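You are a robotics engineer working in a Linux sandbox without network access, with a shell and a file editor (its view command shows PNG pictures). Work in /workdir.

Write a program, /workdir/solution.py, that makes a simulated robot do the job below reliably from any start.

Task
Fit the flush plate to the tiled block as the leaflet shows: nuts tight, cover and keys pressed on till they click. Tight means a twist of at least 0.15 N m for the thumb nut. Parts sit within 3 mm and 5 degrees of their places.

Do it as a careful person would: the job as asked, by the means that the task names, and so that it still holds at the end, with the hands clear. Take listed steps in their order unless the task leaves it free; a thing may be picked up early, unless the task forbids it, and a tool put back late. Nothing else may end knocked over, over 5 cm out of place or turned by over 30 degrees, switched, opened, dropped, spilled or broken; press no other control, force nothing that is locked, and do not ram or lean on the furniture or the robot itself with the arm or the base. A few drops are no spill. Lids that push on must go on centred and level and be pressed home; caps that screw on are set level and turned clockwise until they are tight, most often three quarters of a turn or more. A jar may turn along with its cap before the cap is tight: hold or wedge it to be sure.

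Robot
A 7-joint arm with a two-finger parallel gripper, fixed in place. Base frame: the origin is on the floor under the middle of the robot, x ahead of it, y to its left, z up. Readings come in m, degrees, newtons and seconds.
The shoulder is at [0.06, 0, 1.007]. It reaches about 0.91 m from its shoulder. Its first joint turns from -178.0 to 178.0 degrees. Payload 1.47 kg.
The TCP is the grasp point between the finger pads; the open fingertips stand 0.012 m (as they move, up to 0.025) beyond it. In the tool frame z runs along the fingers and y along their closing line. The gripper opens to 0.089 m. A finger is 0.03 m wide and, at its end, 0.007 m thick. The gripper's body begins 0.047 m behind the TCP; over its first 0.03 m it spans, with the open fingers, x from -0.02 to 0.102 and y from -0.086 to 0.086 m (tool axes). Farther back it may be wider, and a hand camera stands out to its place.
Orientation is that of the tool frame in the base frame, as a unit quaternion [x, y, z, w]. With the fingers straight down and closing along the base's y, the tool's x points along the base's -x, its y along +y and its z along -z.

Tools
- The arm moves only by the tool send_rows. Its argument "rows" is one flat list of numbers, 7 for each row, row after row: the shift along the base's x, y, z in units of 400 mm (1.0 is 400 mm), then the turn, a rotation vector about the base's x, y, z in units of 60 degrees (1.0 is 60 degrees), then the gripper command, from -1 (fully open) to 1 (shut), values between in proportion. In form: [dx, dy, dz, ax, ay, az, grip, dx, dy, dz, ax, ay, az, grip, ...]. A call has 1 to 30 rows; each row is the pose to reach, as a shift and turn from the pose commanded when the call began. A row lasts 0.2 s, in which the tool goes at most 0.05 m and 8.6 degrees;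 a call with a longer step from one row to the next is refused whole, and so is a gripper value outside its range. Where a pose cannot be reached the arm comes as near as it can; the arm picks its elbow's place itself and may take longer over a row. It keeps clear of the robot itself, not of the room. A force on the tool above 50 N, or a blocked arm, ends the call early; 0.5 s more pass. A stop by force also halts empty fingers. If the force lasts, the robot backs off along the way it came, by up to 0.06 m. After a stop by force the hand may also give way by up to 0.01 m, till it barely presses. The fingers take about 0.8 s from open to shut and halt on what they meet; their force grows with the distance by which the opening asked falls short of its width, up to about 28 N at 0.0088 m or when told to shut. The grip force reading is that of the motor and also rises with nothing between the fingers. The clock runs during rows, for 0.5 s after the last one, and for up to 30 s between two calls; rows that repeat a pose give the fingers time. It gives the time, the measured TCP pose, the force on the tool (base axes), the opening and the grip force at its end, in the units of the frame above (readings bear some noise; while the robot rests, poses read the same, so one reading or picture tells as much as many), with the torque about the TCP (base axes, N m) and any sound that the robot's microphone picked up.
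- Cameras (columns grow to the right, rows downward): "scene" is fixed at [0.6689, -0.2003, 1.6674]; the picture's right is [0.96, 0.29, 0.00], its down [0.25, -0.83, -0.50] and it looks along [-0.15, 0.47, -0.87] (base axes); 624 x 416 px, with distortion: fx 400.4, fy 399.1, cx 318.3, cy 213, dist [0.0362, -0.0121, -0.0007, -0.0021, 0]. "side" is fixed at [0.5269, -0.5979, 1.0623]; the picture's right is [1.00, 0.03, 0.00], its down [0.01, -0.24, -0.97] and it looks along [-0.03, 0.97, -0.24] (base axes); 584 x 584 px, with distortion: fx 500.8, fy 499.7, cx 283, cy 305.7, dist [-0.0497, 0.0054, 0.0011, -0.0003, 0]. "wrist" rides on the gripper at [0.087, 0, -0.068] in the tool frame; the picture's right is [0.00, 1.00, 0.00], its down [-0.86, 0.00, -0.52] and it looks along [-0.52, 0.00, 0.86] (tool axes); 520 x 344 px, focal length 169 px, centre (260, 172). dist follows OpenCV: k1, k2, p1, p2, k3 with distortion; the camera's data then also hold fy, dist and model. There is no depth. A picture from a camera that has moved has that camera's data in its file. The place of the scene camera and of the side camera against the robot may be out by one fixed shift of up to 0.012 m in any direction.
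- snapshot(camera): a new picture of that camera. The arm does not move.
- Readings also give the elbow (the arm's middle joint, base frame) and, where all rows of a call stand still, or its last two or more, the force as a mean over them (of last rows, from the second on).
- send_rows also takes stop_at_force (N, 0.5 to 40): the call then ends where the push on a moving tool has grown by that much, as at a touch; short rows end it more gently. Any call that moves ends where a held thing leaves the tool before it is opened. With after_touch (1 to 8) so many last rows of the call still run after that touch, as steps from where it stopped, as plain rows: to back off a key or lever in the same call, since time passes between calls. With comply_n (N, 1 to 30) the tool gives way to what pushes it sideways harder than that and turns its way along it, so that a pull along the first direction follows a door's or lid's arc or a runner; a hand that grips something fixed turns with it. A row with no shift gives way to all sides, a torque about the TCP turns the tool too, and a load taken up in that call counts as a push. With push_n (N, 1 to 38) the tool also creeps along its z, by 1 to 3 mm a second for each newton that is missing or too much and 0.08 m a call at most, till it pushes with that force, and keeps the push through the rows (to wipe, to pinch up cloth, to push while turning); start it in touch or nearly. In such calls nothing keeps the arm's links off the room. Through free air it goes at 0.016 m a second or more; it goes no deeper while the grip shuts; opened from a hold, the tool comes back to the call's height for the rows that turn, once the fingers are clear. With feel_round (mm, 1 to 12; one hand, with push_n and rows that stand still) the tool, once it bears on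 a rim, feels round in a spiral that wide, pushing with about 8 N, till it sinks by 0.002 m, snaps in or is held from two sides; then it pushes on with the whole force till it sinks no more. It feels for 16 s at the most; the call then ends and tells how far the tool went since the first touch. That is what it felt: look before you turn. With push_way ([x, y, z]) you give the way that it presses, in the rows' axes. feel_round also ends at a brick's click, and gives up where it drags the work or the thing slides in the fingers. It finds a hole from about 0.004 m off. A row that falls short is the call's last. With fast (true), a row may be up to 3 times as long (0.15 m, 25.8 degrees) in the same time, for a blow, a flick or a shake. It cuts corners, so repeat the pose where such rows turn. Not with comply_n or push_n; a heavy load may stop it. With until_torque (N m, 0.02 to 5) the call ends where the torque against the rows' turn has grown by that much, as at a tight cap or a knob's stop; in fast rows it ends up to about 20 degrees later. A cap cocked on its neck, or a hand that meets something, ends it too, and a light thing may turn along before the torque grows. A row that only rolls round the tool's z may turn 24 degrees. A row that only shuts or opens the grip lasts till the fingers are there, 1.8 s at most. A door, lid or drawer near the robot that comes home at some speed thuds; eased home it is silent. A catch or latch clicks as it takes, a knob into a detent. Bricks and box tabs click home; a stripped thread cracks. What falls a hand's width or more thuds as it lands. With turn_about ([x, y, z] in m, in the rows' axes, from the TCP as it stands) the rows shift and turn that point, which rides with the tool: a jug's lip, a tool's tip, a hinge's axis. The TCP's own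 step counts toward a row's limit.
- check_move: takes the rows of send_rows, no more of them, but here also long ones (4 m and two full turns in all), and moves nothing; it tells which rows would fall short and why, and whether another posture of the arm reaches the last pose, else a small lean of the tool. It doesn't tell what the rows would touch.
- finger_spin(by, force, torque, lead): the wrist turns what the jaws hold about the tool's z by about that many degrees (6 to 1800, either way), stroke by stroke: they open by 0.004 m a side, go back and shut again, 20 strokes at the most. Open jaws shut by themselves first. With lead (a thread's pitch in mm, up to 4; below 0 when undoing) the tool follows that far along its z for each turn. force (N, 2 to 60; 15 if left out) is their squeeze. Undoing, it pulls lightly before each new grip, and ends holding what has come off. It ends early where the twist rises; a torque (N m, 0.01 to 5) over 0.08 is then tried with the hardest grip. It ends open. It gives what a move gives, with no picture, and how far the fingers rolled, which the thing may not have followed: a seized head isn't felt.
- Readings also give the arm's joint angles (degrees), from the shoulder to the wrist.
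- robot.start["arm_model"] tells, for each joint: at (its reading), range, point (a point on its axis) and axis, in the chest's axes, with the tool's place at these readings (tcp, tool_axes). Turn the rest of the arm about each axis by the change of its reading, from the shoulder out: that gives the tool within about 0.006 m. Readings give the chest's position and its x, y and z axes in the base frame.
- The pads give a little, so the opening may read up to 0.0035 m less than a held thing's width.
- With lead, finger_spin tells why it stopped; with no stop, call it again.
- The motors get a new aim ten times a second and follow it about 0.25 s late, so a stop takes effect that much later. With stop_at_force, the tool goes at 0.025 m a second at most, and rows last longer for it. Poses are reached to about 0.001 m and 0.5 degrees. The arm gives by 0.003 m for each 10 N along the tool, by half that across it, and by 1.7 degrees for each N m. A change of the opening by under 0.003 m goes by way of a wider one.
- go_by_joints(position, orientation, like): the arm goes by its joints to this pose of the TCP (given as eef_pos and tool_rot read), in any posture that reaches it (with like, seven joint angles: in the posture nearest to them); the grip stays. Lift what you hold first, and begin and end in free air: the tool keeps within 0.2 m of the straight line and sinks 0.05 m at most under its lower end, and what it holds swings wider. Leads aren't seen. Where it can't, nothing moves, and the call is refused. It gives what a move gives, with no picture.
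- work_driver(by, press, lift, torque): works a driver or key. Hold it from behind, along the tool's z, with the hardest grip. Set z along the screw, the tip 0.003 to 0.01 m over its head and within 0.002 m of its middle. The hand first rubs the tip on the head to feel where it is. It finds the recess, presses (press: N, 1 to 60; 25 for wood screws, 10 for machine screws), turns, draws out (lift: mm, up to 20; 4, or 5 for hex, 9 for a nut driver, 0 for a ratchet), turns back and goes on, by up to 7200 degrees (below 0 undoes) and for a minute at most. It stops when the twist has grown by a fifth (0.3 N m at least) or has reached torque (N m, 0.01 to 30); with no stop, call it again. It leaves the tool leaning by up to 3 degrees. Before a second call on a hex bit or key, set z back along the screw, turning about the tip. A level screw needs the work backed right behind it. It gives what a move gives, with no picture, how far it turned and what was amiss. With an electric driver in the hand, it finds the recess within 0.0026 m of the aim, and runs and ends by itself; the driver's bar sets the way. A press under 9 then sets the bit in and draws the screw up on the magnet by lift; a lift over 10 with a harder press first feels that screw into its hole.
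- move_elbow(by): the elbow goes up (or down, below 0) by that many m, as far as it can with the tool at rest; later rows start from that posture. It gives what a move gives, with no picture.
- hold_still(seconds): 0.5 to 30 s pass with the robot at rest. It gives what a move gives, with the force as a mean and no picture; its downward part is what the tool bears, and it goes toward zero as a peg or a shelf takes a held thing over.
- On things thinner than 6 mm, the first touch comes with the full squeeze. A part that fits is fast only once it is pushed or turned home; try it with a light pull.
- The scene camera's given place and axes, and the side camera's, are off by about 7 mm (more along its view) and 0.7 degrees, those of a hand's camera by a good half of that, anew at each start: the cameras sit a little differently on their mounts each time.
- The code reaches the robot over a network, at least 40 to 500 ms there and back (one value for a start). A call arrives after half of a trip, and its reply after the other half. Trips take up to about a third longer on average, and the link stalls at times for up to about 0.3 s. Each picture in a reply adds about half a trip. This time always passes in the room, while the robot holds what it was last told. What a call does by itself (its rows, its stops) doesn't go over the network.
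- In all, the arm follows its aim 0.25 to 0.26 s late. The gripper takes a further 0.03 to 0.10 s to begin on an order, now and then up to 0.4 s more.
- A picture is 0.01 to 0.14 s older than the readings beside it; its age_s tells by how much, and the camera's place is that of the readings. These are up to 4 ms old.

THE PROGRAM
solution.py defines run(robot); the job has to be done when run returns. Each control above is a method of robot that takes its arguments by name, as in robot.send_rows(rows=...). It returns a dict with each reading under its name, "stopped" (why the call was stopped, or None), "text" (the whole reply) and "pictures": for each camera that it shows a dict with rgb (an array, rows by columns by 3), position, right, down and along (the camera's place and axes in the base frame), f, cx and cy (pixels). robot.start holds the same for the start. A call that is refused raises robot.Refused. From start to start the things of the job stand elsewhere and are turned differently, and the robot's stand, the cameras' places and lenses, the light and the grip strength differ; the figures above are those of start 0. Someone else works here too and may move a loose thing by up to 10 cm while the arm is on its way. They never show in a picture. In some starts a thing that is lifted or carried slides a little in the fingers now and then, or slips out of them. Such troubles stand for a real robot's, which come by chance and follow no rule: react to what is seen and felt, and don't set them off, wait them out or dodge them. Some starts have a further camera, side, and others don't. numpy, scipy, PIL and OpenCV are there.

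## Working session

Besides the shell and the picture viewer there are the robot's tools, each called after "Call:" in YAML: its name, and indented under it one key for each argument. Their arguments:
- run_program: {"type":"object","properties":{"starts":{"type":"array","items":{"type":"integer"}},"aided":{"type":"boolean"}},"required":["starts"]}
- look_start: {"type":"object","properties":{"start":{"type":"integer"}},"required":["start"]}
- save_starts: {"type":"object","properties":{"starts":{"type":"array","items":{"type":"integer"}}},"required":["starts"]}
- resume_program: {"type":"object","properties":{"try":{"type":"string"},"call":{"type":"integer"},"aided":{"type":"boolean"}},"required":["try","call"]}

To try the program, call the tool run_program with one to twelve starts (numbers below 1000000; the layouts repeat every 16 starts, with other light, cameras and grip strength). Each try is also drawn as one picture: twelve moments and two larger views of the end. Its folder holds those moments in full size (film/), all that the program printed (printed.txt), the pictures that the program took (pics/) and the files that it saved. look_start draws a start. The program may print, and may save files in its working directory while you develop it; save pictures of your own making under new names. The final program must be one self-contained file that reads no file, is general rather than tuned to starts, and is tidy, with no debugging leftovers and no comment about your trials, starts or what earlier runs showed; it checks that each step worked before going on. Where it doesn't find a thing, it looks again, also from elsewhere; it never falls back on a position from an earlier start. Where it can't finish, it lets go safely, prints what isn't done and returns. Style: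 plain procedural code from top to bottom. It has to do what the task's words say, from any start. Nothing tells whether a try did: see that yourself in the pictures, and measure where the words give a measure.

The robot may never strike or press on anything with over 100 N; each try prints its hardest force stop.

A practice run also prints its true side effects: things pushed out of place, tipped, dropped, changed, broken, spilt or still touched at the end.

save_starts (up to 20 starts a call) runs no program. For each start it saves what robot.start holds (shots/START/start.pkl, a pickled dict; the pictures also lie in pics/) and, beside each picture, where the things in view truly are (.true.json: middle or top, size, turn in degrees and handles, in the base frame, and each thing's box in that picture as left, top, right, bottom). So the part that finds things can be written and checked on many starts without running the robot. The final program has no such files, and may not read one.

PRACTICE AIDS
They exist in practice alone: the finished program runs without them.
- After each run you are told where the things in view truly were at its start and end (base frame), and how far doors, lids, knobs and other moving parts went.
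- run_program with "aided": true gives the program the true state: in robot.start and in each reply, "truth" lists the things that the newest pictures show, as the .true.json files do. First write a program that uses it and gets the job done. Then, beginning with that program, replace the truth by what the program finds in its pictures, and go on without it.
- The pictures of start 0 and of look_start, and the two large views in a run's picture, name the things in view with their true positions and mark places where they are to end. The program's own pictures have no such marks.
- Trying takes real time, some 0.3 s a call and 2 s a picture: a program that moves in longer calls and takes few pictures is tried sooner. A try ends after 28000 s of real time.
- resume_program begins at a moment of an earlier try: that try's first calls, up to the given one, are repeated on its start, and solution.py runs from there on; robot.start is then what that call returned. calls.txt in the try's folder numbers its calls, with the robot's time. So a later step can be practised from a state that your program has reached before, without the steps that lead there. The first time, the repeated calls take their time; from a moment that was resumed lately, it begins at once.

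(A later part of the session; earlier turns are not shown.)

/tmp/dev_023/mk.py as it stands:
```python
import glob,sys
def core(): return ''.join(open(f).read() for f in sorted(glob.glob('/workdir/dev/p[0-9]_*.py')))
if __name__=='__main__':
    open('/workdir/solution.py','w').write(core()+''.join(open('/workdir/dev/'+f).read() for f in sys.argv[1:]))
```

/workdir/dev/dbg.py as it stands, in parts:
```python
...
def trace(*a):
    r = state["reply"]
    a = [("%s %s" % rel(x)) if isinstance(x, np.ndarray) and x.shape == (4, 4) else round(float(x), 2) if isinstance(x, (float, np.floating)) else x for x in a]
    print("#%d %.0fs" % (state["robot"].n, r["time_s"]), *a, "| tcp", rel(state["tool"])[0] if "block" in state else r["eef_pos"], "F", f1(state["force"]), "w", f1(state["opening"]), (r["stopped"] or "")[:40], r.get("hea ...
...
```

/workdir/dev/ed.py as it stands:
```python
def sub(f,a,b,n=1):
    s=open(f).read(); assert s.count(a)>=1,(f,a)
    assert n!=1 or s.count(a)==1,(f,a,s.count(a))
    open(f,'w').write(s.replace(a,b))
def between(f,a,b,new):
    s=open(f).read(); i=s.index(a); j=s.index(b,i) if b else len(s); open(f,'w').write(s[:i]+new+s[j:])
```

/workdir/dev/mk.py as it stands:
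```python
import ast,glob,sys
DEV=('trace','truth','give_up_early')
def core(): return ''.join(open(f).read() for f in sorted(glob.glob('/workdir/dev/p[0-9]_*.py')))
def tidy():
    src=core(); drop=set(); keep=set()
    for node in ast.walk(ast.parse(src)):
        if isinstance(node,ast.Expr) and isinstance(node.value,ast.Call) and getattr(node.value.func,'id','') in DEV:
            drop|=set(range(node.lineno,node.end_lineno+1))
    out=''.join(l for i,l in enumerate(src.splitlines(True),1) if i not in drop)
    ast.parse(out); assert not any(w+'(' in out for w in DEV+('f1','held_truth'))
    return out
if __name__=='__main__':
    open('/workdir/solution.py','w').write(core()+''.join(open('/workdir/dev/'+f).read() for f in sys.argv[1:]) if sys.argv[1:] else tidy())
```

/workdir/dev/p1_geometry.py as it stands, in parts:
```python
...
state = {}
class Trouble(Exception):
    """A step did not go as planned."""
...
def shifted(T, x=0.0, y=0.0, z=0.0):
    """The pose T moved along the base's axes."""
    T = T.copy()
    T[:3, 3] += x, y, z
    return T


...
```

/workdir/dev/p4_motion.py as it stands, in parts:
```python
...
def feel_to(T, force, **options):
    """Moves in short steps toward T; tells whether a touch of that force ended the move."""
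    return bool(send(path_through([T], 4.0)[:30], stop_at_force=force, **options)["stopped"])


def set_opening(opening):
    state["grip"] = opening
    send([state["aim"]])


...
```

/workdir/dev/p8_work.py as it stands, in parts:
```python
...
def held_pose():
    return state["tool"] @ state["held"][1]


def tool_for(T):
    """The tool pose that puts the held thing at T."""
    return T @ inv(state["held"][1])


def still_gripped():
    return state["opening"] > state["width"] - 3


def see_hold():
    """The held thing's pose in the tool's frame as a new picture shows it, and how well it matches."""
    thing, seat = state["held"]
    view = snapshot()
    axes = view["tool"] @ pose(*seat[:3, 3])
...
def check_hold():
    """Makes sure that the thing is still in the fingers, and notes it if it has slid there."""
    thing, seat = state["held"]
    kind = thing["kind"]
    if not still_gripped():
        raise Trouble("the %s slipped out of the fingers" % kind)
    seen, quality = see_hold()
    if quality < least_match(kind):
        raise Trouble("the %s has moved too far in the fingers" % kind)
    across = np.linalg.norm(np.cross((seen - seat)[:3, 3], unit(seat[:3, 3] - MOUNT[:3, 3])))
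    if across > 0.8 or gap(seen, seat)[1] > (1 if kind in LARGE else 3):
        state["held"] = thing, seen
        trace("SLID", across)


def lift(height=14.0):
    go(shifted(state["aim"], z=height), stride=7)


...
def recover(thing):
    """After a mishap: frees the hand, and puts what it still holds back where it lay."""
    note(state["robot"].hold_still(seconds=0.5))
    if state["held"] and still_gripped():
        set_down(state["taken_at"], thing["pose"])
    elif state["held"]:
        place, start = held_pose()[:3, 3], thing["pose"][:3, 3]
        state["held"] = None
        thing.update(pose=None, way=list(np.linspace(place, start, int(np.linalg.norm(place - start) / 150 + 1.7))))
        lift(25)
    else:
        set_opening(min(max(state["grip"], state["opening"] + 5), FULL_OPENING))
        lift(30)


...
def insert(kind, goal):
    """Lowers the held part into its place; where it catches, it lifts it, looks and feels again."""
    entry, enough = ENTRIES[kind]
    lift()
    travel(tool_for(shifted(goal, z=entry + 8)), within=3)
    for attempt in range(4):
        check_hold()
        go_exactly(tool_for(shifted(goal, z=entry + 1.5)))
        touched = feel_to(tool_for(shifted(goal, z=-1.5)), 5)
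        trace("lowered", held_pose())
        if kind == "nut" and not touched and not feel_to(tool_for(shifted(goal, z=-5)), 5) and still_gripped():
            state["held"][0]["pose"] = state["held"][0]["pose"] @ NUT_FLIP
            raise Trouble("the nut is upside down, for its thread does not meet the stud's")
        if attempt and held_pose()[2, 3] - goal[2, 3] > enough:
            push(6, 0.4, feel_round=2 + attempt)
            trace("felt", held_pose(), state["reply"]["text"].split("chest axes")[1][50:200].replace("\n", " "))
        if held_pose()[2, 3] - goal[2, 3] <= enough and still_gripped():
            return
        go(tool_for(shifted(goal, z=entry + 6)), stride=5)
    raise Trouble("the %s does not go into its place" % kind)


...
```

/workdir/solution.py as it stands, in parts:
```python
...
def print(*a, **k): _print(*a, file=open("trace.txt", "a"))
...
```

```bash
cd /workdir/dev; cat p6_parts.py; cat p7_plan.py
```

```text
def poses_of(kind):
    return [thing["pose"] for thing in state["things"] if thing["kind"] == kind and thing["pose"] is not None]


def floor_at(position, kind):
    """The height of what a thing of this kind lies on at this place."""
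    larger = list(HEIGHTS)[:min(list(HEIGHTS).index(kind), 5)]
    supports = [(state["block"], "block")][:len(larger)] + [(T, other) for other in larger for T in poses_of(other)]
    tops = [state["table"]]
    for T, other in supports:
        x, y, _ = apply(inv(T), position)
        tops += [T[2, 3] + top for x0, x1, y0, y1, _, top in BOXES[other]
                 if x0 < x < x1 and y0 < y < y1 and min(x1 - x0, y1 - y0) > 21]
    return max(tops)


def looks_like(view, kind, T):
    """Whether the colours at this pose are those of that kind of thing."""
    def colour(points):
        return colour_at(view, T, points[:, :3]) / state["grey"]

    if overturned(kind, T) and (kind != "nut" or lean(T) < 135):
        top = colour(apply(upper_face(kind, T)[0], ring(0, 0, 0, 3, 0)[:, :3]))
        return top.max() < min(1.11 * top.min(), 1.1) if kind == "nut" else 1.3 < top.max() < 1.35 * top.min()
    if kind == "nut":
        top, around = colour(ring(0, 0, -11 * (lean(T) > 90), 7.5, 0)), colour(ring(0, 0, -5, 21, 0))
        return top.max() < 1.35 * top.min() and top.mean() < 1.6 and abs(around - top).max() > 0.12
    if kind == "rocker" or kind.endswith("key"):
        y = -10.5 if kind == "rocker" else 0
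        body, dot = colour(line((0, 14, 0), (0, 28, 0), 0)), colour(ring(0, y, 0, 2, 0))
        marked = dot.mean() < 0.9 * body.mean() if kind == "rocker" else dot.max() < min(1.2 * dot.min(), 0.8 * body.mean())
        return marked and body.max() < 1.35 * body.min() and body.mean() > 1.1
    if kind == "holder":
        top = colour(rectangle(-12, 12, -6, 6, 0, 0))
        return top[0] > 1.12 * top[2]
    return True


def search_part(view, outline, plane, reach, turn, count):
    """Searches for an outline within reach of a plane's origin and up to that turn either way."""
    size = np.linalg.norm(outline[:, :2], axis=1).max()
    step = max(1.5, reach / 140, size / 45)
    angles = np.arange(-turn, turn, min(10, 150 * step / size))
    return search_outline(view, outline, plane, (reach + size,) * 2, step, angles, count)


def spot(view, kind, middle, reach, floor):
    """Things of this kind that lie flat within reach of middle in the view, each with its merit."""
    if kind.endswith("rod"):
        return spot_rods([view], kind, middle, reach)
    found, eye = [], view["camera"][:3, 3]
    for score, T in search_part(tinted(view, kind), OUTLINES[kind], pose(*middle[:2], floor + HEIGHTS[kind]), reach, SYMMETRY[kind] / 2, 4):
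        if score < 0.4:
            break
        T[:3, 3] += (T[:3, 3] - eye) * (floor_at(T[:3, 3], kind) + HEIGHTS[kind] - T[2, 3]) / (T[2, 3] - eye[2])
        fits = [fit_thing([view], kind, start, (4, 4, 0.3, 0, 0, 0 if kind == "nut" else 6), axes=pose(*T[:3, 3]))
                for start in ([T, T @ pose(yaw=180)] if kind in ("cover", "rocker") else [T])]
        T, quality = max(fits, key=lambda fit: fit[1])
        if score + quality > 1.3 and looks_like(view, kind, T):
            found.append(((score + quality) / 2, T))
    return found


def rod_guesses(eye, point, kind):
    """The ways in which a rod that is seen toward a point may hang in a hole, stand on its head, lie or lean."""
    def on_ray(z):
        return eye + (point - eye) * (z - eye[2]) / (point[2] - eye[2])

    def beside_ray(place):
        return np.linalg.norm(on_ray(place[2]) - place)

    holes = [P @ pose(side * x, 0, 7, roll=-90) for other, x in HOLES.items() for P in poses_of(other) for side in (-1, 1)]
    holes = [T for T in holes if beside_ray(T[:3, 3]) < 8]
    floors = {round(floor_at(on_ray(z + 7) + (x, y, 0), kind), 1) for z in state["table"] + np.arange(0, 80, 5)
              for x, y in ((0, 0), (12, 0), (-12, 0), (0, 12), (0, -12))}
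    ways = [(yaw, slope) for yaw in range(0, 360, 12) for slope in (0, 20)] + [(0, 90)] * (not holes)
    guesses = [pose(*on_ray(floor + 7 + 8 * np.sin(np.radians(slope))), yaw, 0, slope) @ pose(y=-8)
               for floor in floors for yaw, slope in ways]
    return holes + [T for T in guesses if any(abs(floor_at(apply(T, (x, 0, 0)), kind) + 7 - T[2, 3]) < 1 for x in (0, -6, 6))]


def spot_rods(views, kind, middle, reach):
    """Like spot, for the rods: they are known by their colour, however they lie or stand."""
    def merit(T, quality):
        return quality - abs(T[2, 1]) / 12 / len(views)

    plane = pose(*middle[:2], state["table"] + 15)
    flat, points, seen = flatten(tinted(views[0], kind), plane, (reach + 30,) * 2, 1.5)
    count, patches = cv2.connectedComponents(((flat[..., 0] > 20) & seen).astype(np.uint8))
    found = []
    for patch in (points[patches == number] for number in range(1, count)):
        place = apply(plane, patch.mean(0))
        x, y, _ = apply(inv(state["block"]), place)
        if 40 < len(patch) < 900 and (abs(x) > 250 or y < 165):
            guesses = sorted(rod_guesses(views[0]["camera"][:3, 3], place, kind),
                             key=lambda T: -merit(T, np.mean([overlap(view, kind, T) for view in views])))
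            slack = (4, 4, 0.3, 3, 1, 10) if len(views) == 1 else (4, 4, 2, 10, 4, 10)
            fits = [fit_thing(views, kind, T, slack, axes=pose(*T[:3, 3], heading(T[:, 0]))) for T in guesses[:4]]
            found += [(merit(T, quality), T) for T, quality in fits if quality > 0.75]
    return found


def resting(kind, T, boxes):
    """The pose in which a thing comes to rest on the boxes if it is let down at the level pose T."""
    under = np.vstack([box_points((x0 + 2, x1 - 2, y0 + 2, y1 - 2, z0, z0), 5) for x0, x1, y0, y1, z0, _ in BOXES[kind]])
    frames, low, high = boxes
    foot = np.einsum("bij,nj->nbi", frames[:, :3, :2], apply(T, under)[:, :2]) + frames[:, :3, 3]
    ends = (np.array([low, high])[:, None] - foot) / (frames[:, :3, 2] + 1e-9)
    bottom, top = ends.min(0).max(2), ends.max(0).min(2)
    needed = np.where(bottom < top, top, 0).max(1) - under[:, 2]
    z, *slopes = linprog([1, 0, 0], -np.c_[np.ones(len(under)), under[:, :2]], -needed, bounds=[(0, None)] + [(-0.6, 0.6)] * 2).x
    return pose(*T[:2, 3], z, heading(T[:, 0]), *(np.degrees(np.arctan(slopes)) * (-1, 1)))


def can_lie(kind, T, boxes):
    """Whether a thing at T would neither float nor be sunk into the boxes."""
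    points = apply(T, surface(kind))
    return kind in LARGE or clearance(points + (0, 0, 5), boxes) > -4 and clearance(points - (0, 0, 5), boxes) < 1


def spot_fallen(views, thing, middle):
    """Like spot, for a thing that may have come down on others, aslant or overturned."""
    kind, boxes = thing["kind"], obstacles(thing)
    if kind.endswith("rod"):
        return spot_rods(views, kind, middle, 220)
    view, spacing, found = tinted(views[0], kind), 25 if kind in LARGE else 15, []
    rests = [resting(kind, pose(middle[0] + x, middle[1] + y, 0, yaw), boxes) for yaw in range(0, SYMMETRY[kind], 30)
             for x, y in itertools.product(range(-100, 101, spacing), repeat=2)]
    rests = [T for T in rests if T[2, 3] < state["table"] + 100]
    levels = {6 * round(T[2, 3] / 6) - HEIGHTS[kind] for T in rests if lean(T) < 5}
    for lie in [(0, 0)] + LIES.get(kind, []):
        face, outline, height = upper_face(kind, pose(0, 0, 0, 0, *lie))
        turn = 90 if any(lie) else SYMMETRY[kind] / 2
        guesses = [one for level in levels for one in search_part(view, outline, pose(*middle[:2], level + height), 130, turn, 8)
                   if can_lie(kind, one[1] @ inv(face), boxes)]
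        if height == HEIGHTS[kind]:
            guesses += [one for T in rests if lean(T) >= 5 for one in search_part(view, outline, T, spacing / 2 + 5, min(16, turn), 1)]
        guesses = (top for _, top in sorted(guesses, key=lambda guess: -guess[0]) if not is_another(thing, top @ inv(face)))
        for top in itertools.islice(guesses, 24):
            T, quality = fit_thing(views, kind, top @ inv(face), (4, 4, 6, 6, 6, 4), (6, 4, 3, 2, 1.5, 1.5), top)
            trace("fallen?", lie, T, quality, looks_like(views[0], kind, T), can_lie(kind, T, boxes))
            if quality > 0.6 and looks_like(views[0], kind, T):
                if not overturned(kind, T):
                    found.append((quality, T))
                elif quality > (0.75 if kind == "nut" else 0.88) and can_lie(kind, T, boxes):
                    found.append((quality - 0.15, T))
    return found


def spot_boards(views):
    """The places where green felt fills a board's outline, each with its merit."""
    plane = state["block"] @ pose(z=BOARD_HEIGHT - BLOCK_HEIGHT)
    flats, points, seen = map(np.array, zip(*[flatten(tinted(view, "board"), plane, (640, 360), 4) for view in views]))
    green = ((flats[..., 0] > 35) & seen).sum(0) / np.maximum(seen.sum(0), 1)
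    offsets = 4 * (np.arange(-56, 57) + 1j * np.arange(-56, 57)[:, None])
    scores = {}
    for angle in range(0, 180, 2):
        local = offsets * np.exp(-1j * np.radians(angle))
        outside = np.maximum(abs(local.real) - 128, abs(local.imag) - 135.5)
        scores[angle] = correlate(green, (outside < 0) - 3.0 * (abs(outside - 13) < 11)) / (outside < 0).sum()
    fits = [fit_thing(views, "board", shifted(T, z=HEIGHTS["board"] - BOARD_HEIGHT), (3, 3, 0.1, 0, 0, 2))
            for score, T in best_poses(scores, plane, points[0], 2, 220) if score > 0.3]
    return [(quality, T) for T, quality in fits if quality > 0.4]


def is_another(thing, T):
    """Whether most of the thing at T would be where its twin or a small part is known to be."""
    points = apply(T, surface(thing["kind"]))
    for other in state["things"]:
        twin = other["kind"] == thing["kind"]
        if other is not thing and other["pose"] is not None and (twin or other["kind"] in LIES):
            box, local = np.array(BOXES[other["kind"]][0]), apply(inv(other["pose"]), points)
            if ((local > box[::2] - 3) & (local < box[1::2] + (3, 3, 25 if twin else 3))).all(1).mean() > 0.5:
                return True
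    return False


def assign(things, found):
    """Gives each of the things one of the poses found, the best first."""
    for thing in things:
        thing["pose"] = None
    for thing in things:
        thing["pose"] = next((T for _, T in sorted(found, key=lambda one: -one[0]) if not is_another(thing, T)), None)


def look_down(place, height):
    """A picture from that height over the table, with the hand empty."""
    T = pose_over(np.r_[place[:2], state["table"]], height)
    state["grip"] = FULL_OPENING
    if gap(state["aim"], T)[0] > 15:
        travel(T)
    return snapshot()


def spot_all(views, middles):
    """Finds all loose things in the views, the larger first. Boards and holder are then settled."""
    for kind in HEIGHTS:
        things = [thing for thing in state["things"] if thing["kind"] == kind and not thing["settled"]]
        if things:
            assign(things, spot_boards(views) if kind == "board" else
                   [one for view, middle in zip(views, middles) for one in spot(view, kind, middle, 280, state["table"] + 3)])
        for thing in things:
            thing["settled"] = kind not in SEATS and thing["pose"] is not None


def survey():
    """Looks down on the table from place to place till all that is loose is found."""
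    views, middles = [], []
    for places in SURVEYS:
        for x, y in places:
            middles.append(apply(state["block"], (x, y, -BLOCK_HEIGHT)))
            views.append(look_down(middles[-1], 280))
        spot_all(views, middles)
        if all(thing["pose"] is not None for thing in state["things"]):
            return


def follow_others(views, thing):
    """Notes it where the views show that other loose things have been pushed a little."""
    for other in state["things"]:
        kind, before = other["kind"], other["pose"]
        if other is not thing and before is not None and not (other["settled"] and kind in SEATS):
            if fit_thing(views, kind, before, (0.5,) * 6, (1.5, 1.5))[1] < 0.45:
                T, quality = fit_thing(views, kind, before, (6, 6, 0.1, 0, 0, 4), (10, 6, 4, 3, 2, 1.5), pose(*before[:3, 3]))
                if quality > 0.75 and not is_another(other, T):
                    other["pose"] = T
                    trace("followed", kind, T, gap(T, before)[0])


def find_near(thing):
    """Looks down on where the thing should be and follows it if it is off; gives the view, or None."""
    kind = thing["kind"]
    for _ in range(3):
        before = thing["pose"]
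        if before is None:
            return None
        middle = before[:3, 3]
        view = look_down(middle, 225)
        follow_others([view], thing)
        found = spot(view, kind, middle, 130, floor_at(middle, kind))
        if kind == "nut" and lean(before) > 135:
            found = [(merit, T @ NUT_FLIP) for merit, T in found]
        if overturned(kind, before):
            T, quality = fit_thing([view], kind, before, (3, 3, 0.3, 1, 1, 6), (6, 4, 3, 2, 1.5, 1.5), pose(*middle))
        else:
            T, quality = fit_thing([view], kind, before, (1, 1, 0.3, 0.3, 0.3, 1), (2, 1.5, 1.5))
        if quality > 0.6 and looks_like(view, kind, T):
            found.append((quality + (0 if overturned(kind, T) else 0.1), T))
        assign([thing], [(merit - gap(T, before)[0] / 400, T) for merit, T in found])
        trace("locate", kind, thing["pose"], len(found), quality)
        if thing["pose"] is not None and gap(thing["pose"], before)[0] < 40:
            return view
    return None


def find_fallen(thing, place):
    """Looks at a place from above and aslant for the thing, however it lies; gives a view, or None."""
    views = [look_down(place, 270)]
    T = camera_on(np.r_[place[:2], state["table"] + 25], 260, azimuth(place) + 50, 0)
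    if posture_for(T) is not None:
        travel(T)
    views.append(snapshot())
    assign([thing], spot_fallen(views, thing, place))
    trace("fallen", thing["pose"]); truth(thing["kind"])
    return find_near(thing)


def locate(thing):
    """Finds the thing: where it should be, or along the way that it was carried if it fell; else anywhere."""
    places = thing.pop("way", [])
    view = None
    if not places and thing["pose"] is not None:
        places = [thing["pose"][:3, 3]]
        view = find_near(thing)
    for place in places:
        view = view or find_fallen(thing, place)
    if view is None:
        survey()
        view = find_near(thing) or find_fallen(thing, state["block"][:3, 3])
    if view is None:
        thing["way"] = places
        raise Trouble("the %s was not found" % thing["kind"])
    return view


def share_in_sight(T, thing, view=None):
    """How much of the thing the wrist camera can see with the tool at T; given a view, past the fingers too."""
    points = apply(thing["pose"], surface(thing["kind"]))
    clear = in_sight((T @ MOUNT)[:3, 3], points, thing["kind"])
< truncated lines 290-355 >
...boxes
    local = np.einsum("bij,nj->nbi", frames[:, :3, :3], points[points[:, 2] < state["table"] + 290], optimize=True)
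    outside = np.maximum(low - frames[:, :3, 3] - local, local + frames[:, :3, 3] - high)
    outside *= np.where(abs(frames[:, :3, 2]) > 0.9, 4, 1)
    return (np.linalg.norm(np.maximum(outside, 0), axis=2) + np.minimum(outside.max(2), 0)).min(initial=99)


def grip_at(x, y, z, low, yaw, pitch, width, cost=0.0):
    """A grip in the part's frame: the pads centre on (x, y, z), and reach down to the height low."""
    p, depth = np.radians(abs(pitch)), z - low
    back = depth * np.tan(p)
    ahead = min(depth / max(np.tan(p), 1e-6), 30 / np.cos(p) - back)
    side = 1 if pitch >= 0 else -1
    corner = apply(pose(x, y, low, yaw), (-side * (ahead - back) / 2, 0, 0))
    T = hand((0, 0, 0), yaw, pitch)
    return {"pose": shifted(T, *(corner - apply(T, (-15 * side, 0, finger_length(width))))), "width": width,
            "cost": cost + abs(pitch) / 8}


@functools.cache
def fitting_grips(kind):
    """The ways to hold a part so that it can be fitted."""
    pitches = (0, 10, -10, 18, -18)
    if kind == "rocker":
        return [grip_at(0, y, z, low, yaw, pitch, 16, abs(y + 9) / 10 + z / 1.5 + 3.4) for yaw in (90, -90) for pitch in pitches
                for y in (-9, -13) for z, low in ((-5, -13), (-1, -6))]
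    if kind == "guide plate":
        return [grip_at(0, 0, 8, 1.6, yaw, pitch, 10) for yaw in (90, -90) for pitch in pitches]
    if kind == "frame":
        return [grip_at(0, y, 8, 1.6, yaw, pitch, 12) for y in (-49, 49) for yaw in (0, 180) for pitch in pitches]
    if kind == "cover":
        return [grip_at(3.1, 0, -4, -9, yaw, pitch, 11.8) for yaw in (90, -90) for pitch in pitches]
    if kind == "nut":
        return [grip_at(0, 0, -3, -9, yaw, 0, 24) for yaw in range(0, 360, 15)]
    if kind.endswith("key"):
        across = 51 if kind == "large key" else 37
        return [grip_at(0, 0, -2, -6, yaw, 0, 64 if yaw % 180 == 0 else across, 1) for yaw in (0, 90, 180, -90)]
    lying = [grip_at(0, -5 if pitch > -20 else 0, 0, -5.5, -90, pitch, 14, abs(pitch + 18) / 4) for pitch in (-12, -18, -24, -30)]
    hanging = [grip_at(0, 0, 3, -3, yaw, 0, 14) for yaw in range(0, 360, 45)]
    return lying + [dict(grip, pose=pose(roll=90) @ grip["pose"]) for grip in hanging]


def pinch(x, y, z):
    """For points in tool axes about the fingertips: their middle and width between the pads, and how unsafe that hold is."""
    inner, outer = (abs(x) < 12.5) & (z < -2.6), (abs(x) < 16.5) & (z < 0.3)
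    low, high = y[inner].min(), y[inner].max()
    width = np.ptp(y[outer])
    sides = [np.c_[x, z][inner & near] for near in (y < low + 0.4, y > high - 0.4)]
    first, last = np.max([side.min(0) for side in sides], 0), np.min([side.max(0) for side in sides], 0)
    wedge, skew = width - (high - low), np.linalg.norm(np.maximum(first - last, 0)) / width
    return (y[outer].min() + y[outer].max()) / 2, width, 5 * wedge + 14 * skew + ((first[0] + last[0]) / 12) ** 2


def moving_grips(thing, leans, depths):
    """The ways to get hold of a small part as it lies, with the hand at these pitches and rolls."""
    T = thing["pose"]
    points, grips = surface(thing["kind"]) @ T[:3, :3].T, []
    along = heading((T @ upper_face(thing["kind"], T)[0] if overturned(thing["kind"], T) else T)[:, 0])
    yaws = np.r_[along + np.arange(0, 360, 15), heading(state["block"][:, 0]) + np.arange(0, 360, 90)]
    for yaw, (pitch, roll) in itertools.product(yaws, leans):
        axes = hand(T[:3, 3], yaw, pitch, roll)
        x, y, z = (points @ axes[:3, :3]).T
        for aside, depth in itertools.product(np.arange(x.min() - 8, x.max() + 9, 3), depths):
            tip = z[abs(x - aside) < 12.5].min() + depth
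            middle, width, risk = pinch(x - aside, y, z - tip)
            if 5 < width < 76 and risk < 24:
                grips.append({"pose": inv(T) @ axes @ pose(aside, middle, tip - finger_length(width)), "width": round(width),
                              "cost": risk + 30 / depth + width / 9 + abs(pitch) / 8 + abs(roll) / 2.5 + abs(aside) / 12})
    return grips


def fingers_down(T):
    _, pitch, roll = hand_angles(T)
    return -40 < pitch < 80 and abs(roll) < 40


def posture_cost(T, width, gaps, boxes):
    """How awkward it is to have the hand at T, and the best of these gaps between pad and part."""
    turned = abs(wrap(hand_angles(T)[0] - azimuth(T[:3, 3])))
    costs = [(np.inf, 0)]
    for spare in gaps if turned < 160 and stretch(T) < LONGEST_STRETCH and fingers_down(T) else ():
        room = clearance(apply(T, hand_points(width + 2 * spare)), boxes)
        if room < -1:
            break
        costs.append(((12 / min(room, 6) if room > 1 else TIGHT + 15 * (1 - room)) + 6 / spare + (turned / 90) ** 2, spare))
    return min(costs)


def usable(thing, start, grips):
    """The best of the grips for which the hand has room and reach. Those like a failed one cost more."""
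    def cost(grip):
        gaps = [gap(grip["pose"], failed) for failed in thing["failed"]]
        return grip["cost"] + 8 * sum(distance < 8 and angle < 20 for distance, angle in gaps)

    boxes, found, roomy = obstacles(thing), [], 0
    for grip in sorted(grips, key=cost):
        T = start @ grip["pose"]
        there, spare = posture_cost(T, grip["width"], (2.5, 4, 6), boxes)
        if there < np.inf and posture_for(T) is not None:
            found.append(dict(grip, cost=cost(grip) + there, spare=spare))
            roomy += there < TIGHT
            if roomy == 60:
                break
    return sorted(found, key=lambda grip: grip["cost"])[:60]


def plan_move(thing, grips, goals):
    """The best of the grips together with a goal that the thing can be brought to, or None."""
    boxes = obstacles(thing)
    options = [dict(grip, goal=goal, cost=grip["cost"] + extra + posture_cost(goal @ grip["pose"], grip["width"], (2,), boxes)[0])
               for grip in grips for goal, extra in goals]
    for option in sorted(options, key=lambda option: option["cost"]):
        if option["cost"] < np.inf and posture_for(option["goal"] @ option["pose"]) is not None:
            return option
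    return None


def plan_fitting(thing, start, goals):
    return plan_move(thing, usable(thing, start, fitting_grips(thing["kind"])), goals)


def free_spots(thing):
    """Free places on the boards where the thing can be set down, the roomiest first."""
    spots = []
    for board in poses_of("board"):
        for x, y in itertools.product(range(-90, 91, 20), range(-100, 101, 20)):
            place = apply(board, (x, y, 0))
            reach = np.linalg.norm(place[:2] - SHOULDER[:2])
            if 330 < reach < 640:
                room = min(free_radius(place, thing), 90)
                spots.append((abs(reach - 470) / 15 + np.linalg.norm(place - state["block"][:3, 3]) / 40 - room, place))
    return [place for _, place in sorted(spots, key=lambda spot: spot[0])]


def free_radius(place, but):
    """How far it is from a place to the nearest thing that stands up from the boards."""
    others = [(state["block"], "block")] + [(thing["pose"], thing["kind"]) for thing in state["things"]
                                            if thing is not but and thing["pose"] is not None and thing["kind"] != "board"]
    return min(np.linalg.norm(np.maximum(0, np.maximum(box[:4:2] - local, local - box[1:4:2])))
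               for T, kind in others for local in [apply(inv(T), place)[:2]] for box in np.array(BOXES[kind]))


def laid_at(place, kind, T, extra=np.zeros((0, 3))):
    """The pose of a thing that is turned like T and lies on a board at place, with extra points above it too."""
    low = (np.vstack([surface(kind), extra]) @ T[2, :3]).min()
    return shifted(T, *(np.r_[place[:2], state["table"] + BOARD_HEIGHT - low] - T[:3, 3]))


def any_grips(thing):
    """The usable grips by which the thing can be moved as it lies."""
    leans = ((0, 0), (18, 0), (-18, 0), (36, 0), (0, 7), (0, -7), (0, 15), (0, -15))
    kind = thing["kind"]
    return usable(thing, thing["pose"], fitting_grips(kind) if kind in LARGE else moving_grips(thing, leans, (3.5, 4.5, 5.5, 7, 11)))


def plan_staging(thing, tilt, onward):
    """A move that leaves the thing so tilted on a free spot, or None; onward gives the cost of going on from a pose."""
    grips = any_grips(thing)
    for place in free_spots(thing)[:40:8] if grips else ():
        stops = [pose(yaw=yaw) @ tilt for yaw in azimuth(place) + np.arange(0, 360, 45)]
        stops = [(shifted(T, z=2), onward(T)) for T in (laid_at(place, thing["kind"], T) for T in stops)]
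        plan = plan_move(thing, grips, [stop for stop in stops if stop[1] < np.inf])
        if plan:
            return plan
    return None


def plan_turning(thing):
    """A move that turns an overturned thing a quarter turn toward upright, or else makes room for that; or None."""
    kind, T = thing["kind"], thing["pose"]
    leans = ((-30, 0), (-30, 7), (-30, -7), (-22, 0), (0, 0))
    grips = []
    for grip in moving_grips(thing, leans, (5.5, 8, 11, 14, 17, 20)):
        for lie in [pose(pitch=90), pose(pitch=-90)] if lean(T) > 135 else [pose()]:
            if fingers_down(lie @ grip["pose"]) and abs(hand_angles(lie @ grip["pose"])[2]) < 5:
                end = laid_at((0, 0), kind, lie, apply(grip["pose"], hand_points(grip["width"])))
                drop = end[2, 3] - laid_at((0, 0), kind, lie)[2, 3]
                grips += [dict(grip, end=shifted(end, z=1.5), cost=grip["cost"] + drop)] * int(drop < 9)
    here = usable(thing, T, grips)[:12]
    for place in free_spots(thing)[:40:8]:
        turns = [pose(*place[:2], 0, yaw) for yaw in azimuth(place) + np.arange(0, 360, 30)]
        plans = [plan_move(thing, [grip], [(turn @ grip["end"], 0) for turn in turns]) for grip in here]
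        if any(plans):
            return min(filter(None, plans), key=lambda plan: plan["cost"])
    grips = sorted(grips, key=lambda grip: grip["cost"])[:60]
    return plan_staging(thing, T, lambda stop: min([grip["cost"] for grip in usable(thing, stop, grips)], default=np.inf))


def choose_plan(thing, goals):
    """A plan to fit the thing at once or, where that is too awkward, to move it to a free spot first."""
    def onward(stop):
        plan = plan_fitting(thing, laid_at(stop[:3, 3], kind, pose(yaw=heading(stop[:, 0]))), goals)
        return plan["cost"] if plan and plan["cost"] < cost - 10 else np.inf

    kind, T = thing["kind"], thing["pose"]
    direct, staging = plan_fitting(thing, T, goals), None
    cost = direct["cost"] if direct else np.inf
    if cost > TIGHT + 8 and overturned(kind, T):
        staging = plan_turning(thing)
    elif cost > TIGHT + 8:
        slopes = Rotation.from_matrix(T[:3, :3]).as_euler("ZYX", degrees=True)[1:]
        staging = plan_staging(thing, pose(0, 0, 0, 0, *np.clip(slopes, -30, 30)), onward)
    if staging and staging["cost"] < cost + 20:
        return dict(staging, final=False)
    if direct:
        return dict(direct, final=True)
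    raise Trouble("there is no way to grip the %s" % kind)


def lowest(T):
    """The height of the empty hand's lowest point with the tool at T."""
    return apply(T, hand_points(round(state["opening"])))[:, 2].min()


def carrying_heights(steps):
    """For each tool pose, the tool's height at which hand and held thing just clear all that is near."""
    held, seat = state["held"]
    block = state["block"]
    placed = [(block, "block")] + [(thing["pose"], thing["kind"]) for thing in state["things"]
                                   if thing is not held and thing["pose"] is not None]
    corners = np.array([apply(inv(block) @ T, box_points(box, 999)) for T, kind in placed for box in BOXES[kind]])
    low, high = corners.min(1), corners.max(1)
    load, heights = np.vstack([hand_points(round(state["opening"])), apply(seat, surface(held["kind"]))]), []
    for T in steps:
        points = apply(inv(block) @ T, load)
        near = ((points[:, None, :2] > low[:, :2] - 18) & (points[:, None, :2] < high[:, :2] + 18)).all(2)
        heights.append(T[2, 3] + 12 + (np.where(near, high[:, 2], -BLOCK_HEIGHT).max(1) - points[:, 2]).max())
    return maximum_filter1d(heights, 3)


def strained():
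    """Whether the elbow or the wrist has strayed far from its middle."""
    joints = state["reply"]["joint angles"]
    return abs(joints[2]) > 35 or abs(joints[4]) > 55 or abs(joints[6]) > 150


def safe_level():
    """A height that is clear of everything on the table."""
    tops = [apply(thing["pose"], box_points(box, 300))[:, 2].max()
            for thing in state["things"] if thing["settled"] for box in BOXES[thing["kind"]]]
    return 16 + max([state["block"][2, 3] + 13] + tops)


def pass_over(T, within=12.0):
    """Goes up to the safe level, across, and down to T."""
    def raised(step):
        return within_reach(shifted(step, z=max(0, level - lowest(step))))

    here, level = state["aim"], safe_level()
    up, over = raised(here), raised(T)
    across = [raised(step) for step in path_through([over], 42, start=up)]
    go(*[up][:int(gap(up, here)[0] > 1)], *across, *[T][:int(gap(over, T)[0] > 1)], within=within)


def carry(T, within=12.0):
    """Brings the held thing to T gently and low over the table, so that it would not fall far."""
    here = state["aim"]
    base = min(here[2, 3], T[2, 3])
    first, last = (shifted(end, z=base - end[2, 3]) for end in (here, T))
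    steps = [first] + [within_reach(step) for step in path_through([last], 22, start=first)] + [last]
    heights = np.maximum(carrying_heights(steps), base)
    heights[:2] = np.maximum(heights[:2], here[2, 3])
    heights[-2:] = np.maximum(heights[-2:], T[2, 3])
    path = [shifted(step, z=height - base) for step, height in zip(steps, heights)] + [T]
    go(*[step for before, step in zip([here] + path, path) if step is T or max(gap(before, step)) > 0.5], within=within, stride=30)


def unwind():
    """Lifts the empty hand and brings the arm back into its easiest posture."""
    here, level = state["aim"], safe_level()
    go(shifted(here, z=max(1, level + 60 - lowest(here))))
    outward = unit(here[:2, 3] - SHOULDER[:2])
    reach = np.clip(np.linalg.norm(here[:2, 3] - SHOULDER[:2]), 380, 580)
    go_upright(hand((*SHOULDER[:2] + reach * outward, level + 100), heading(outward)))


def travel(T, within=12.0):
    """Goes to T over the things on the table. The hand tips onto its side only on the spot."""
    if np.linalg.norm(T[:2, 3] - state["aim"][:2, 3]) < 8 and gap(state["aim"], T)[1] < 10:
        return go(T, within=within)
    move = carry if state["held"] else pass_over
    tipped = [P for P in (state["aim"], T) if hand_angles(P)[1] > 50]
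    if len(tipped) == 1:
        move(hand(tipped[0][:3, 3] + (0, 0, 10 if state["held"] else 30), hand_angles(tipped[0])[0]))
    if strained() and not state["held"]:
        unwind()
    move(T, within)
```

```bash
cd /workdir/dev; mkdir -p old5; cp p*.py old5/; python3 - <<'E'
from ed import sub
sub('p8_work.py','''int(np.linalg.norm(place - start) / 150 + 1.7))))
        lift(25)
''','''int(np.linalg.norm(place - start) / 150 + 1.7))))
        set_opening(state["width"])
        lift(25)
''')
sub('p8_work.py','''def still_gripped():
    return state["opening"] > state["width"] - 3
''','''def still_gripped():
    return state["opening"] > state["width"] - 3


def check_grip():
    if not still_gripped():
        raise Trouble("the %s slipped out of the fingers" % state["held"][0]["kind"])
''')
sub('p8_work.py','''    if not still_gripped():
        raise Trouble("the %s slipped out of the fingers" % kind)
    seen, quality = see_hold()
''','''    check_grip()
    seen, quality = see_hold()
''')
sub('p8_work.py','''        trace("lowered", held_pose())
        if kind == "nut" and not touched and not feel_to(tool_for(shifted(goal, z=-5)), 5) and still_gripped():
''','''        trace("lowered", held_pose())
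        check_grip()
        if kind == "nut" and not touched and not feel_to(tool_for(shifted(goal, z=-5)), 5) and still_gripped():
''')
sub('p8_work.py','''        if held_pose()[2, 3] - goal[2, 3] <= enough and still_gripped():
            return
''','''        check_grip()
        if held_pose()[2, 3] - goal[2, 3] <= enough:
            return
''')
sub('p8_work.py','''        if not still_gripped():
            raise Trouble("the rod slipped out of the fingers")
''','''        check_grip()
''')
E
diff old5/p8_work.py p8_work.py; cat x7.py; cat x9.py; cat dbg.py | head -80
```

```text
96a97,101
> def check_grip():
>     if not still_gripped():
>         raise Trouble("the %s slipped out of the fingers" % state["held"][0]["kind"])
> 
> 
118,119c123
<     if not still_gripped():
<         raise Trouble("the %s slipped out of the fingers" % kind)
---
>     check_grip()
161a166
>         set_opening(state["width"])
201a207
>         check_grip()
208c214,215
<         if held_pose()[2, 3] - goal[2, 3] <= enough and still_gripped():
---
>         check_grip()
>         if held_pose()[2, 3] - goal[2, 3] <= enough:
224,225c231
<         if not still_gripped():
<             raise Trouble("the rod slipped out of the fingers")
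---
>         check_grip()
def run(robot):
    begin(robot)
    out = []
    try:
        trace("block q", measure_block())
        survey()
        for step, (kind, x) in enumerate(STEPS):
            state.update(step=step, tag=kind); save("step%d" % step)
            if step == 4: continue
            state["inject"] = int(RNG.random() < 0.7); trace("STEP", step, kind, state["inject"])
            try:
                fit_part(kind, x)
            except (Trouble, RuntimeError) as e:
                trace("STEPFAIL", step, str(e)); out.append(step); state["inject"] = 0
                if state["held"]: recover(state["held"][0])
                if kind in LARGE: break
                for t in state["things"]:
                    if t["kind"] == kind and not t["settled"] and t["pose"] is None: t.update(settled=True, pose=state["block"] @ pose(0, 300, -80))
        look_down(state["block"][:3, 3], 260); trace("END"); truth()
    except Exception:
        print(traceback.format_exc()[-900:]); _print("CRASH", state.get("step"), traceback.format_exc()[-100:])
    _print("failed steps", out)


_run, _fit_part, _survey = run, fit_part, survey
def fit_part(kind, x):
    state.update(step=state.get("step", -1) + 1, tag=kind); save("step%d" % state["step"]); trace("STEP", state["step"], kind, 0)
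    try:
        _fit_part(kind, x)
    except BaseException:
        print(traceback.format_exc()[-900:]); trace("STEPFAIL", kind); raise
def survey():
    _survey()
    print("survey:", *["%s %s;" % (t["kind"], rel(t["pose"])[0] if t["pose"] is not None else None) for t in state["things"]])
def give_up_early(reason):
    state.setdefault("troubles", []).append((state.get("step"), reason[:40]))
    if state["troubles"].count(state["troubles"][-1]) >= 5: raise RuntimeError("five times: " + reason)
def run(robot):
    _run(Logged(robot))
    trace("END"); truth()
    _print(open("trace.txt").read().count("BY ROWS"), [l for l in open("trace.txt") if l.startswith(("Stopped", "The "))], state.get("troubles"))
import warnings; warnings.simplefilter("ignore")
import pickle, time, traceback
_print = print
def print(*a, **k): _print(*a, file=open("trace.txt", "a"))
KEEP = ("mount", "calibrated", "block", "table", "grey", "tool", "aim", "grip", "opening", "things", "offsets", "held", "arm", "chest", "width")
RNG = np.random.default_rng()
class Logged:
    """dev only: logs calls and saves pictures"""
    def __init__(self, robot):
        self.robot, self.start, self.Refused, self.n = robot, robot.start, robot.Refused, 0
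    def __getattr__(self, name):
        def call(**kw):
            try:
                if name == "send_rows" and state.get("inject") and state["held"] and len(kw["rows"]) > 41 and "stop_at_force" not in kw:
                    rows = np.array(kw["rows"]).reshape(-1, 7); state["inject"] -= 1
                    k = RNG.integers(1, len(rows)); rows = rows[:k + 3]; rows[k:, 6] = max(-1, 1 - 2 * (state["opening"] + 7) / 89)
                    self.robot.send_rows(rows=rows.ravel().tolist()); self.n += 1
                    r = dict(self.robot.send_rows(rows=[0, 0, 0, 0, 0, 0, 1.0]), stopped="INJECTED drop at row %d of %d" % (k, len(kw["rows"]) // 7))
                else:
                    r = getattr(self.robot, name)(**kw)
            except self.Refused as e:
                open("log.txt", "a").write("REFUSED %s %s\n" % (name, e)); raise
            self.n += 1
            short = {k: (len(v) // 7 if k == "rows" else v) for k, v in kw.items()}
            with open("log.txt", "a") as f:
                f.write("#%d %s %s [%s]\n" % (self.n, name, short, state.get("tag")))
                if name != "snapshot":
                    f.write("   " + r["text"].split("truth")[0].replace("\n", " | ")[:1100] + "\n")
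            if "heard" in r["text"]: print("   HEARD", self.n, name, r.get("heard"))
            if name == "snapshot":
                state["truth"] = r.get("truth")
                rec = dict(n=self.n, pic=r["pictures"][kw["camera"]], w=state["opening"], truth=r.get("truth"), tag=state.get("tag"), t=state["reply"]["time_s"], eef=state["reply"]["eef_pos"],
                           st={k: v for k, v in state.items() if k in KEEP})
                self.k = getattr(self.__dict__.get("kk"), "real", 0); self.kk = self.k + 1
                with open("shots%02d.pkl" % (self.k // 50), "ab") as f: pickle.dump(rec, f)
            return r
        return call
def f1(v): return np.round(np.asarray(v, float), 1).tolist()
def rel(T):
    L = inv(state["block"]) @ T
    return f1(L[:3, 3]), f1(Rotation.from_matrix(L[:3, :3]).as_euler("ZYX", degrees=True))
def trace(*a):
    r = state["reply"]
    a = [("%s %s" % rel(x)) if isinstance(x, np.ndarray) and x.shape == (4, 4) else round(float(x), 2) if isinstance(x, (float, np.floating)) else x for x in a]
    print("#%d %.0fs" % (state["robot"].n, r["time_s"]), *a, "| tcp", rel(state["tool"])[0] if "block" in state else r["eef_pos"], "F", f1(state["force"]), "w", f1(state["opening"]), (r["stopped"] or "")[:40], r.get("heard", ""))
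TN={"rocker":"rocker","guide plate":"guide plate","frame":"mounting frame","nut":"thumb nut","red rod":"push rod","blue rod":"push rod","cover":"cover plate","large key":"large flush key","small key":"small flush key"}
def tc(t): return 1000 * np.array(t["centre"]) + np.mean(state["offsets"], 0)
def truth(kind=None, near=None):
    for t in state.get("truth") or []:
        if (t["name"] == TN[kind] if kind else t["name"] in TN.values()) and (near is None or np.linalg.norm(tc(t) - near[:3, 3]) < 30):
            print("   truth", t["name"], f1(apply(inv(state["block"]), tc(t))), "yaw", f1(wrap(t["yaw"] - heading(state["block"][:, 0]))), "tilt", t["tilt"], "z", f1(1000 * np.array(t["foot_top_z"]) - 786))
def held_truth(thing, T):
    k = thing["kind"]
    mid = apply(T, {"rocker": (0, 0, -8), "guide plate": (0, 0, 3.1), "frame": (0, 0, 3.5), "nut": (0, 0, -5.5), "cover": (0, 0, -11.9)}.get(k, (0, 14, 0) if "rod" in k else (0, 0, -8)))
    ts = [t for t in state.get("truth") or [] if t["name"] == TN[k]]
    if not ts: return ()
    t = min(ts, key=lambda t: np.linalg.norm(tc(t) - mid))
    return "TRUE", f1(state["tool"][:3, :3].T @ (tc(t) - mid)), "tilt", t["tilt"]
def give_up_early(reason):
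    state.setdefault("troubles", []).append((state.get("step"), reason[:60]))
    if state["troubles"].count(state["troubles"][-1]) >= 4: raise RuntimeError("often: " + reason)
def save(label):
    d = {k: v for k, v in state.items() if k not in ("robot", "reply")}; d["n"] = state["robot"].n
    pickle.dump(d, open("state_%s_%d.pkl" % (label, d["n"]), "wb"))
def begin(robot, resume=None):
    robot = Logged(robot)
    if resume:
        state.update(pickle.load(open("/workdir/runs/" + resume, "rb")), robot=robot); robot.n = state["n"]
        aim = state["aim"]
        note(robot.start if "eef_pos" in robot.start else robot.hold_still(seconds=0.5), aim)
    else:
        set_up(robot)
```

```bash
cd /workdir/dev; python3 mk.py; cd ..; wc solution.py; python3 -c "import ast,solution; print('ok')"; grep -n "open(\|pickle\|truth\|trace" solution.py; cp solution.py dev/tidy_039.py
```

```text
 1770 11433 84149 solution.py
ok
```

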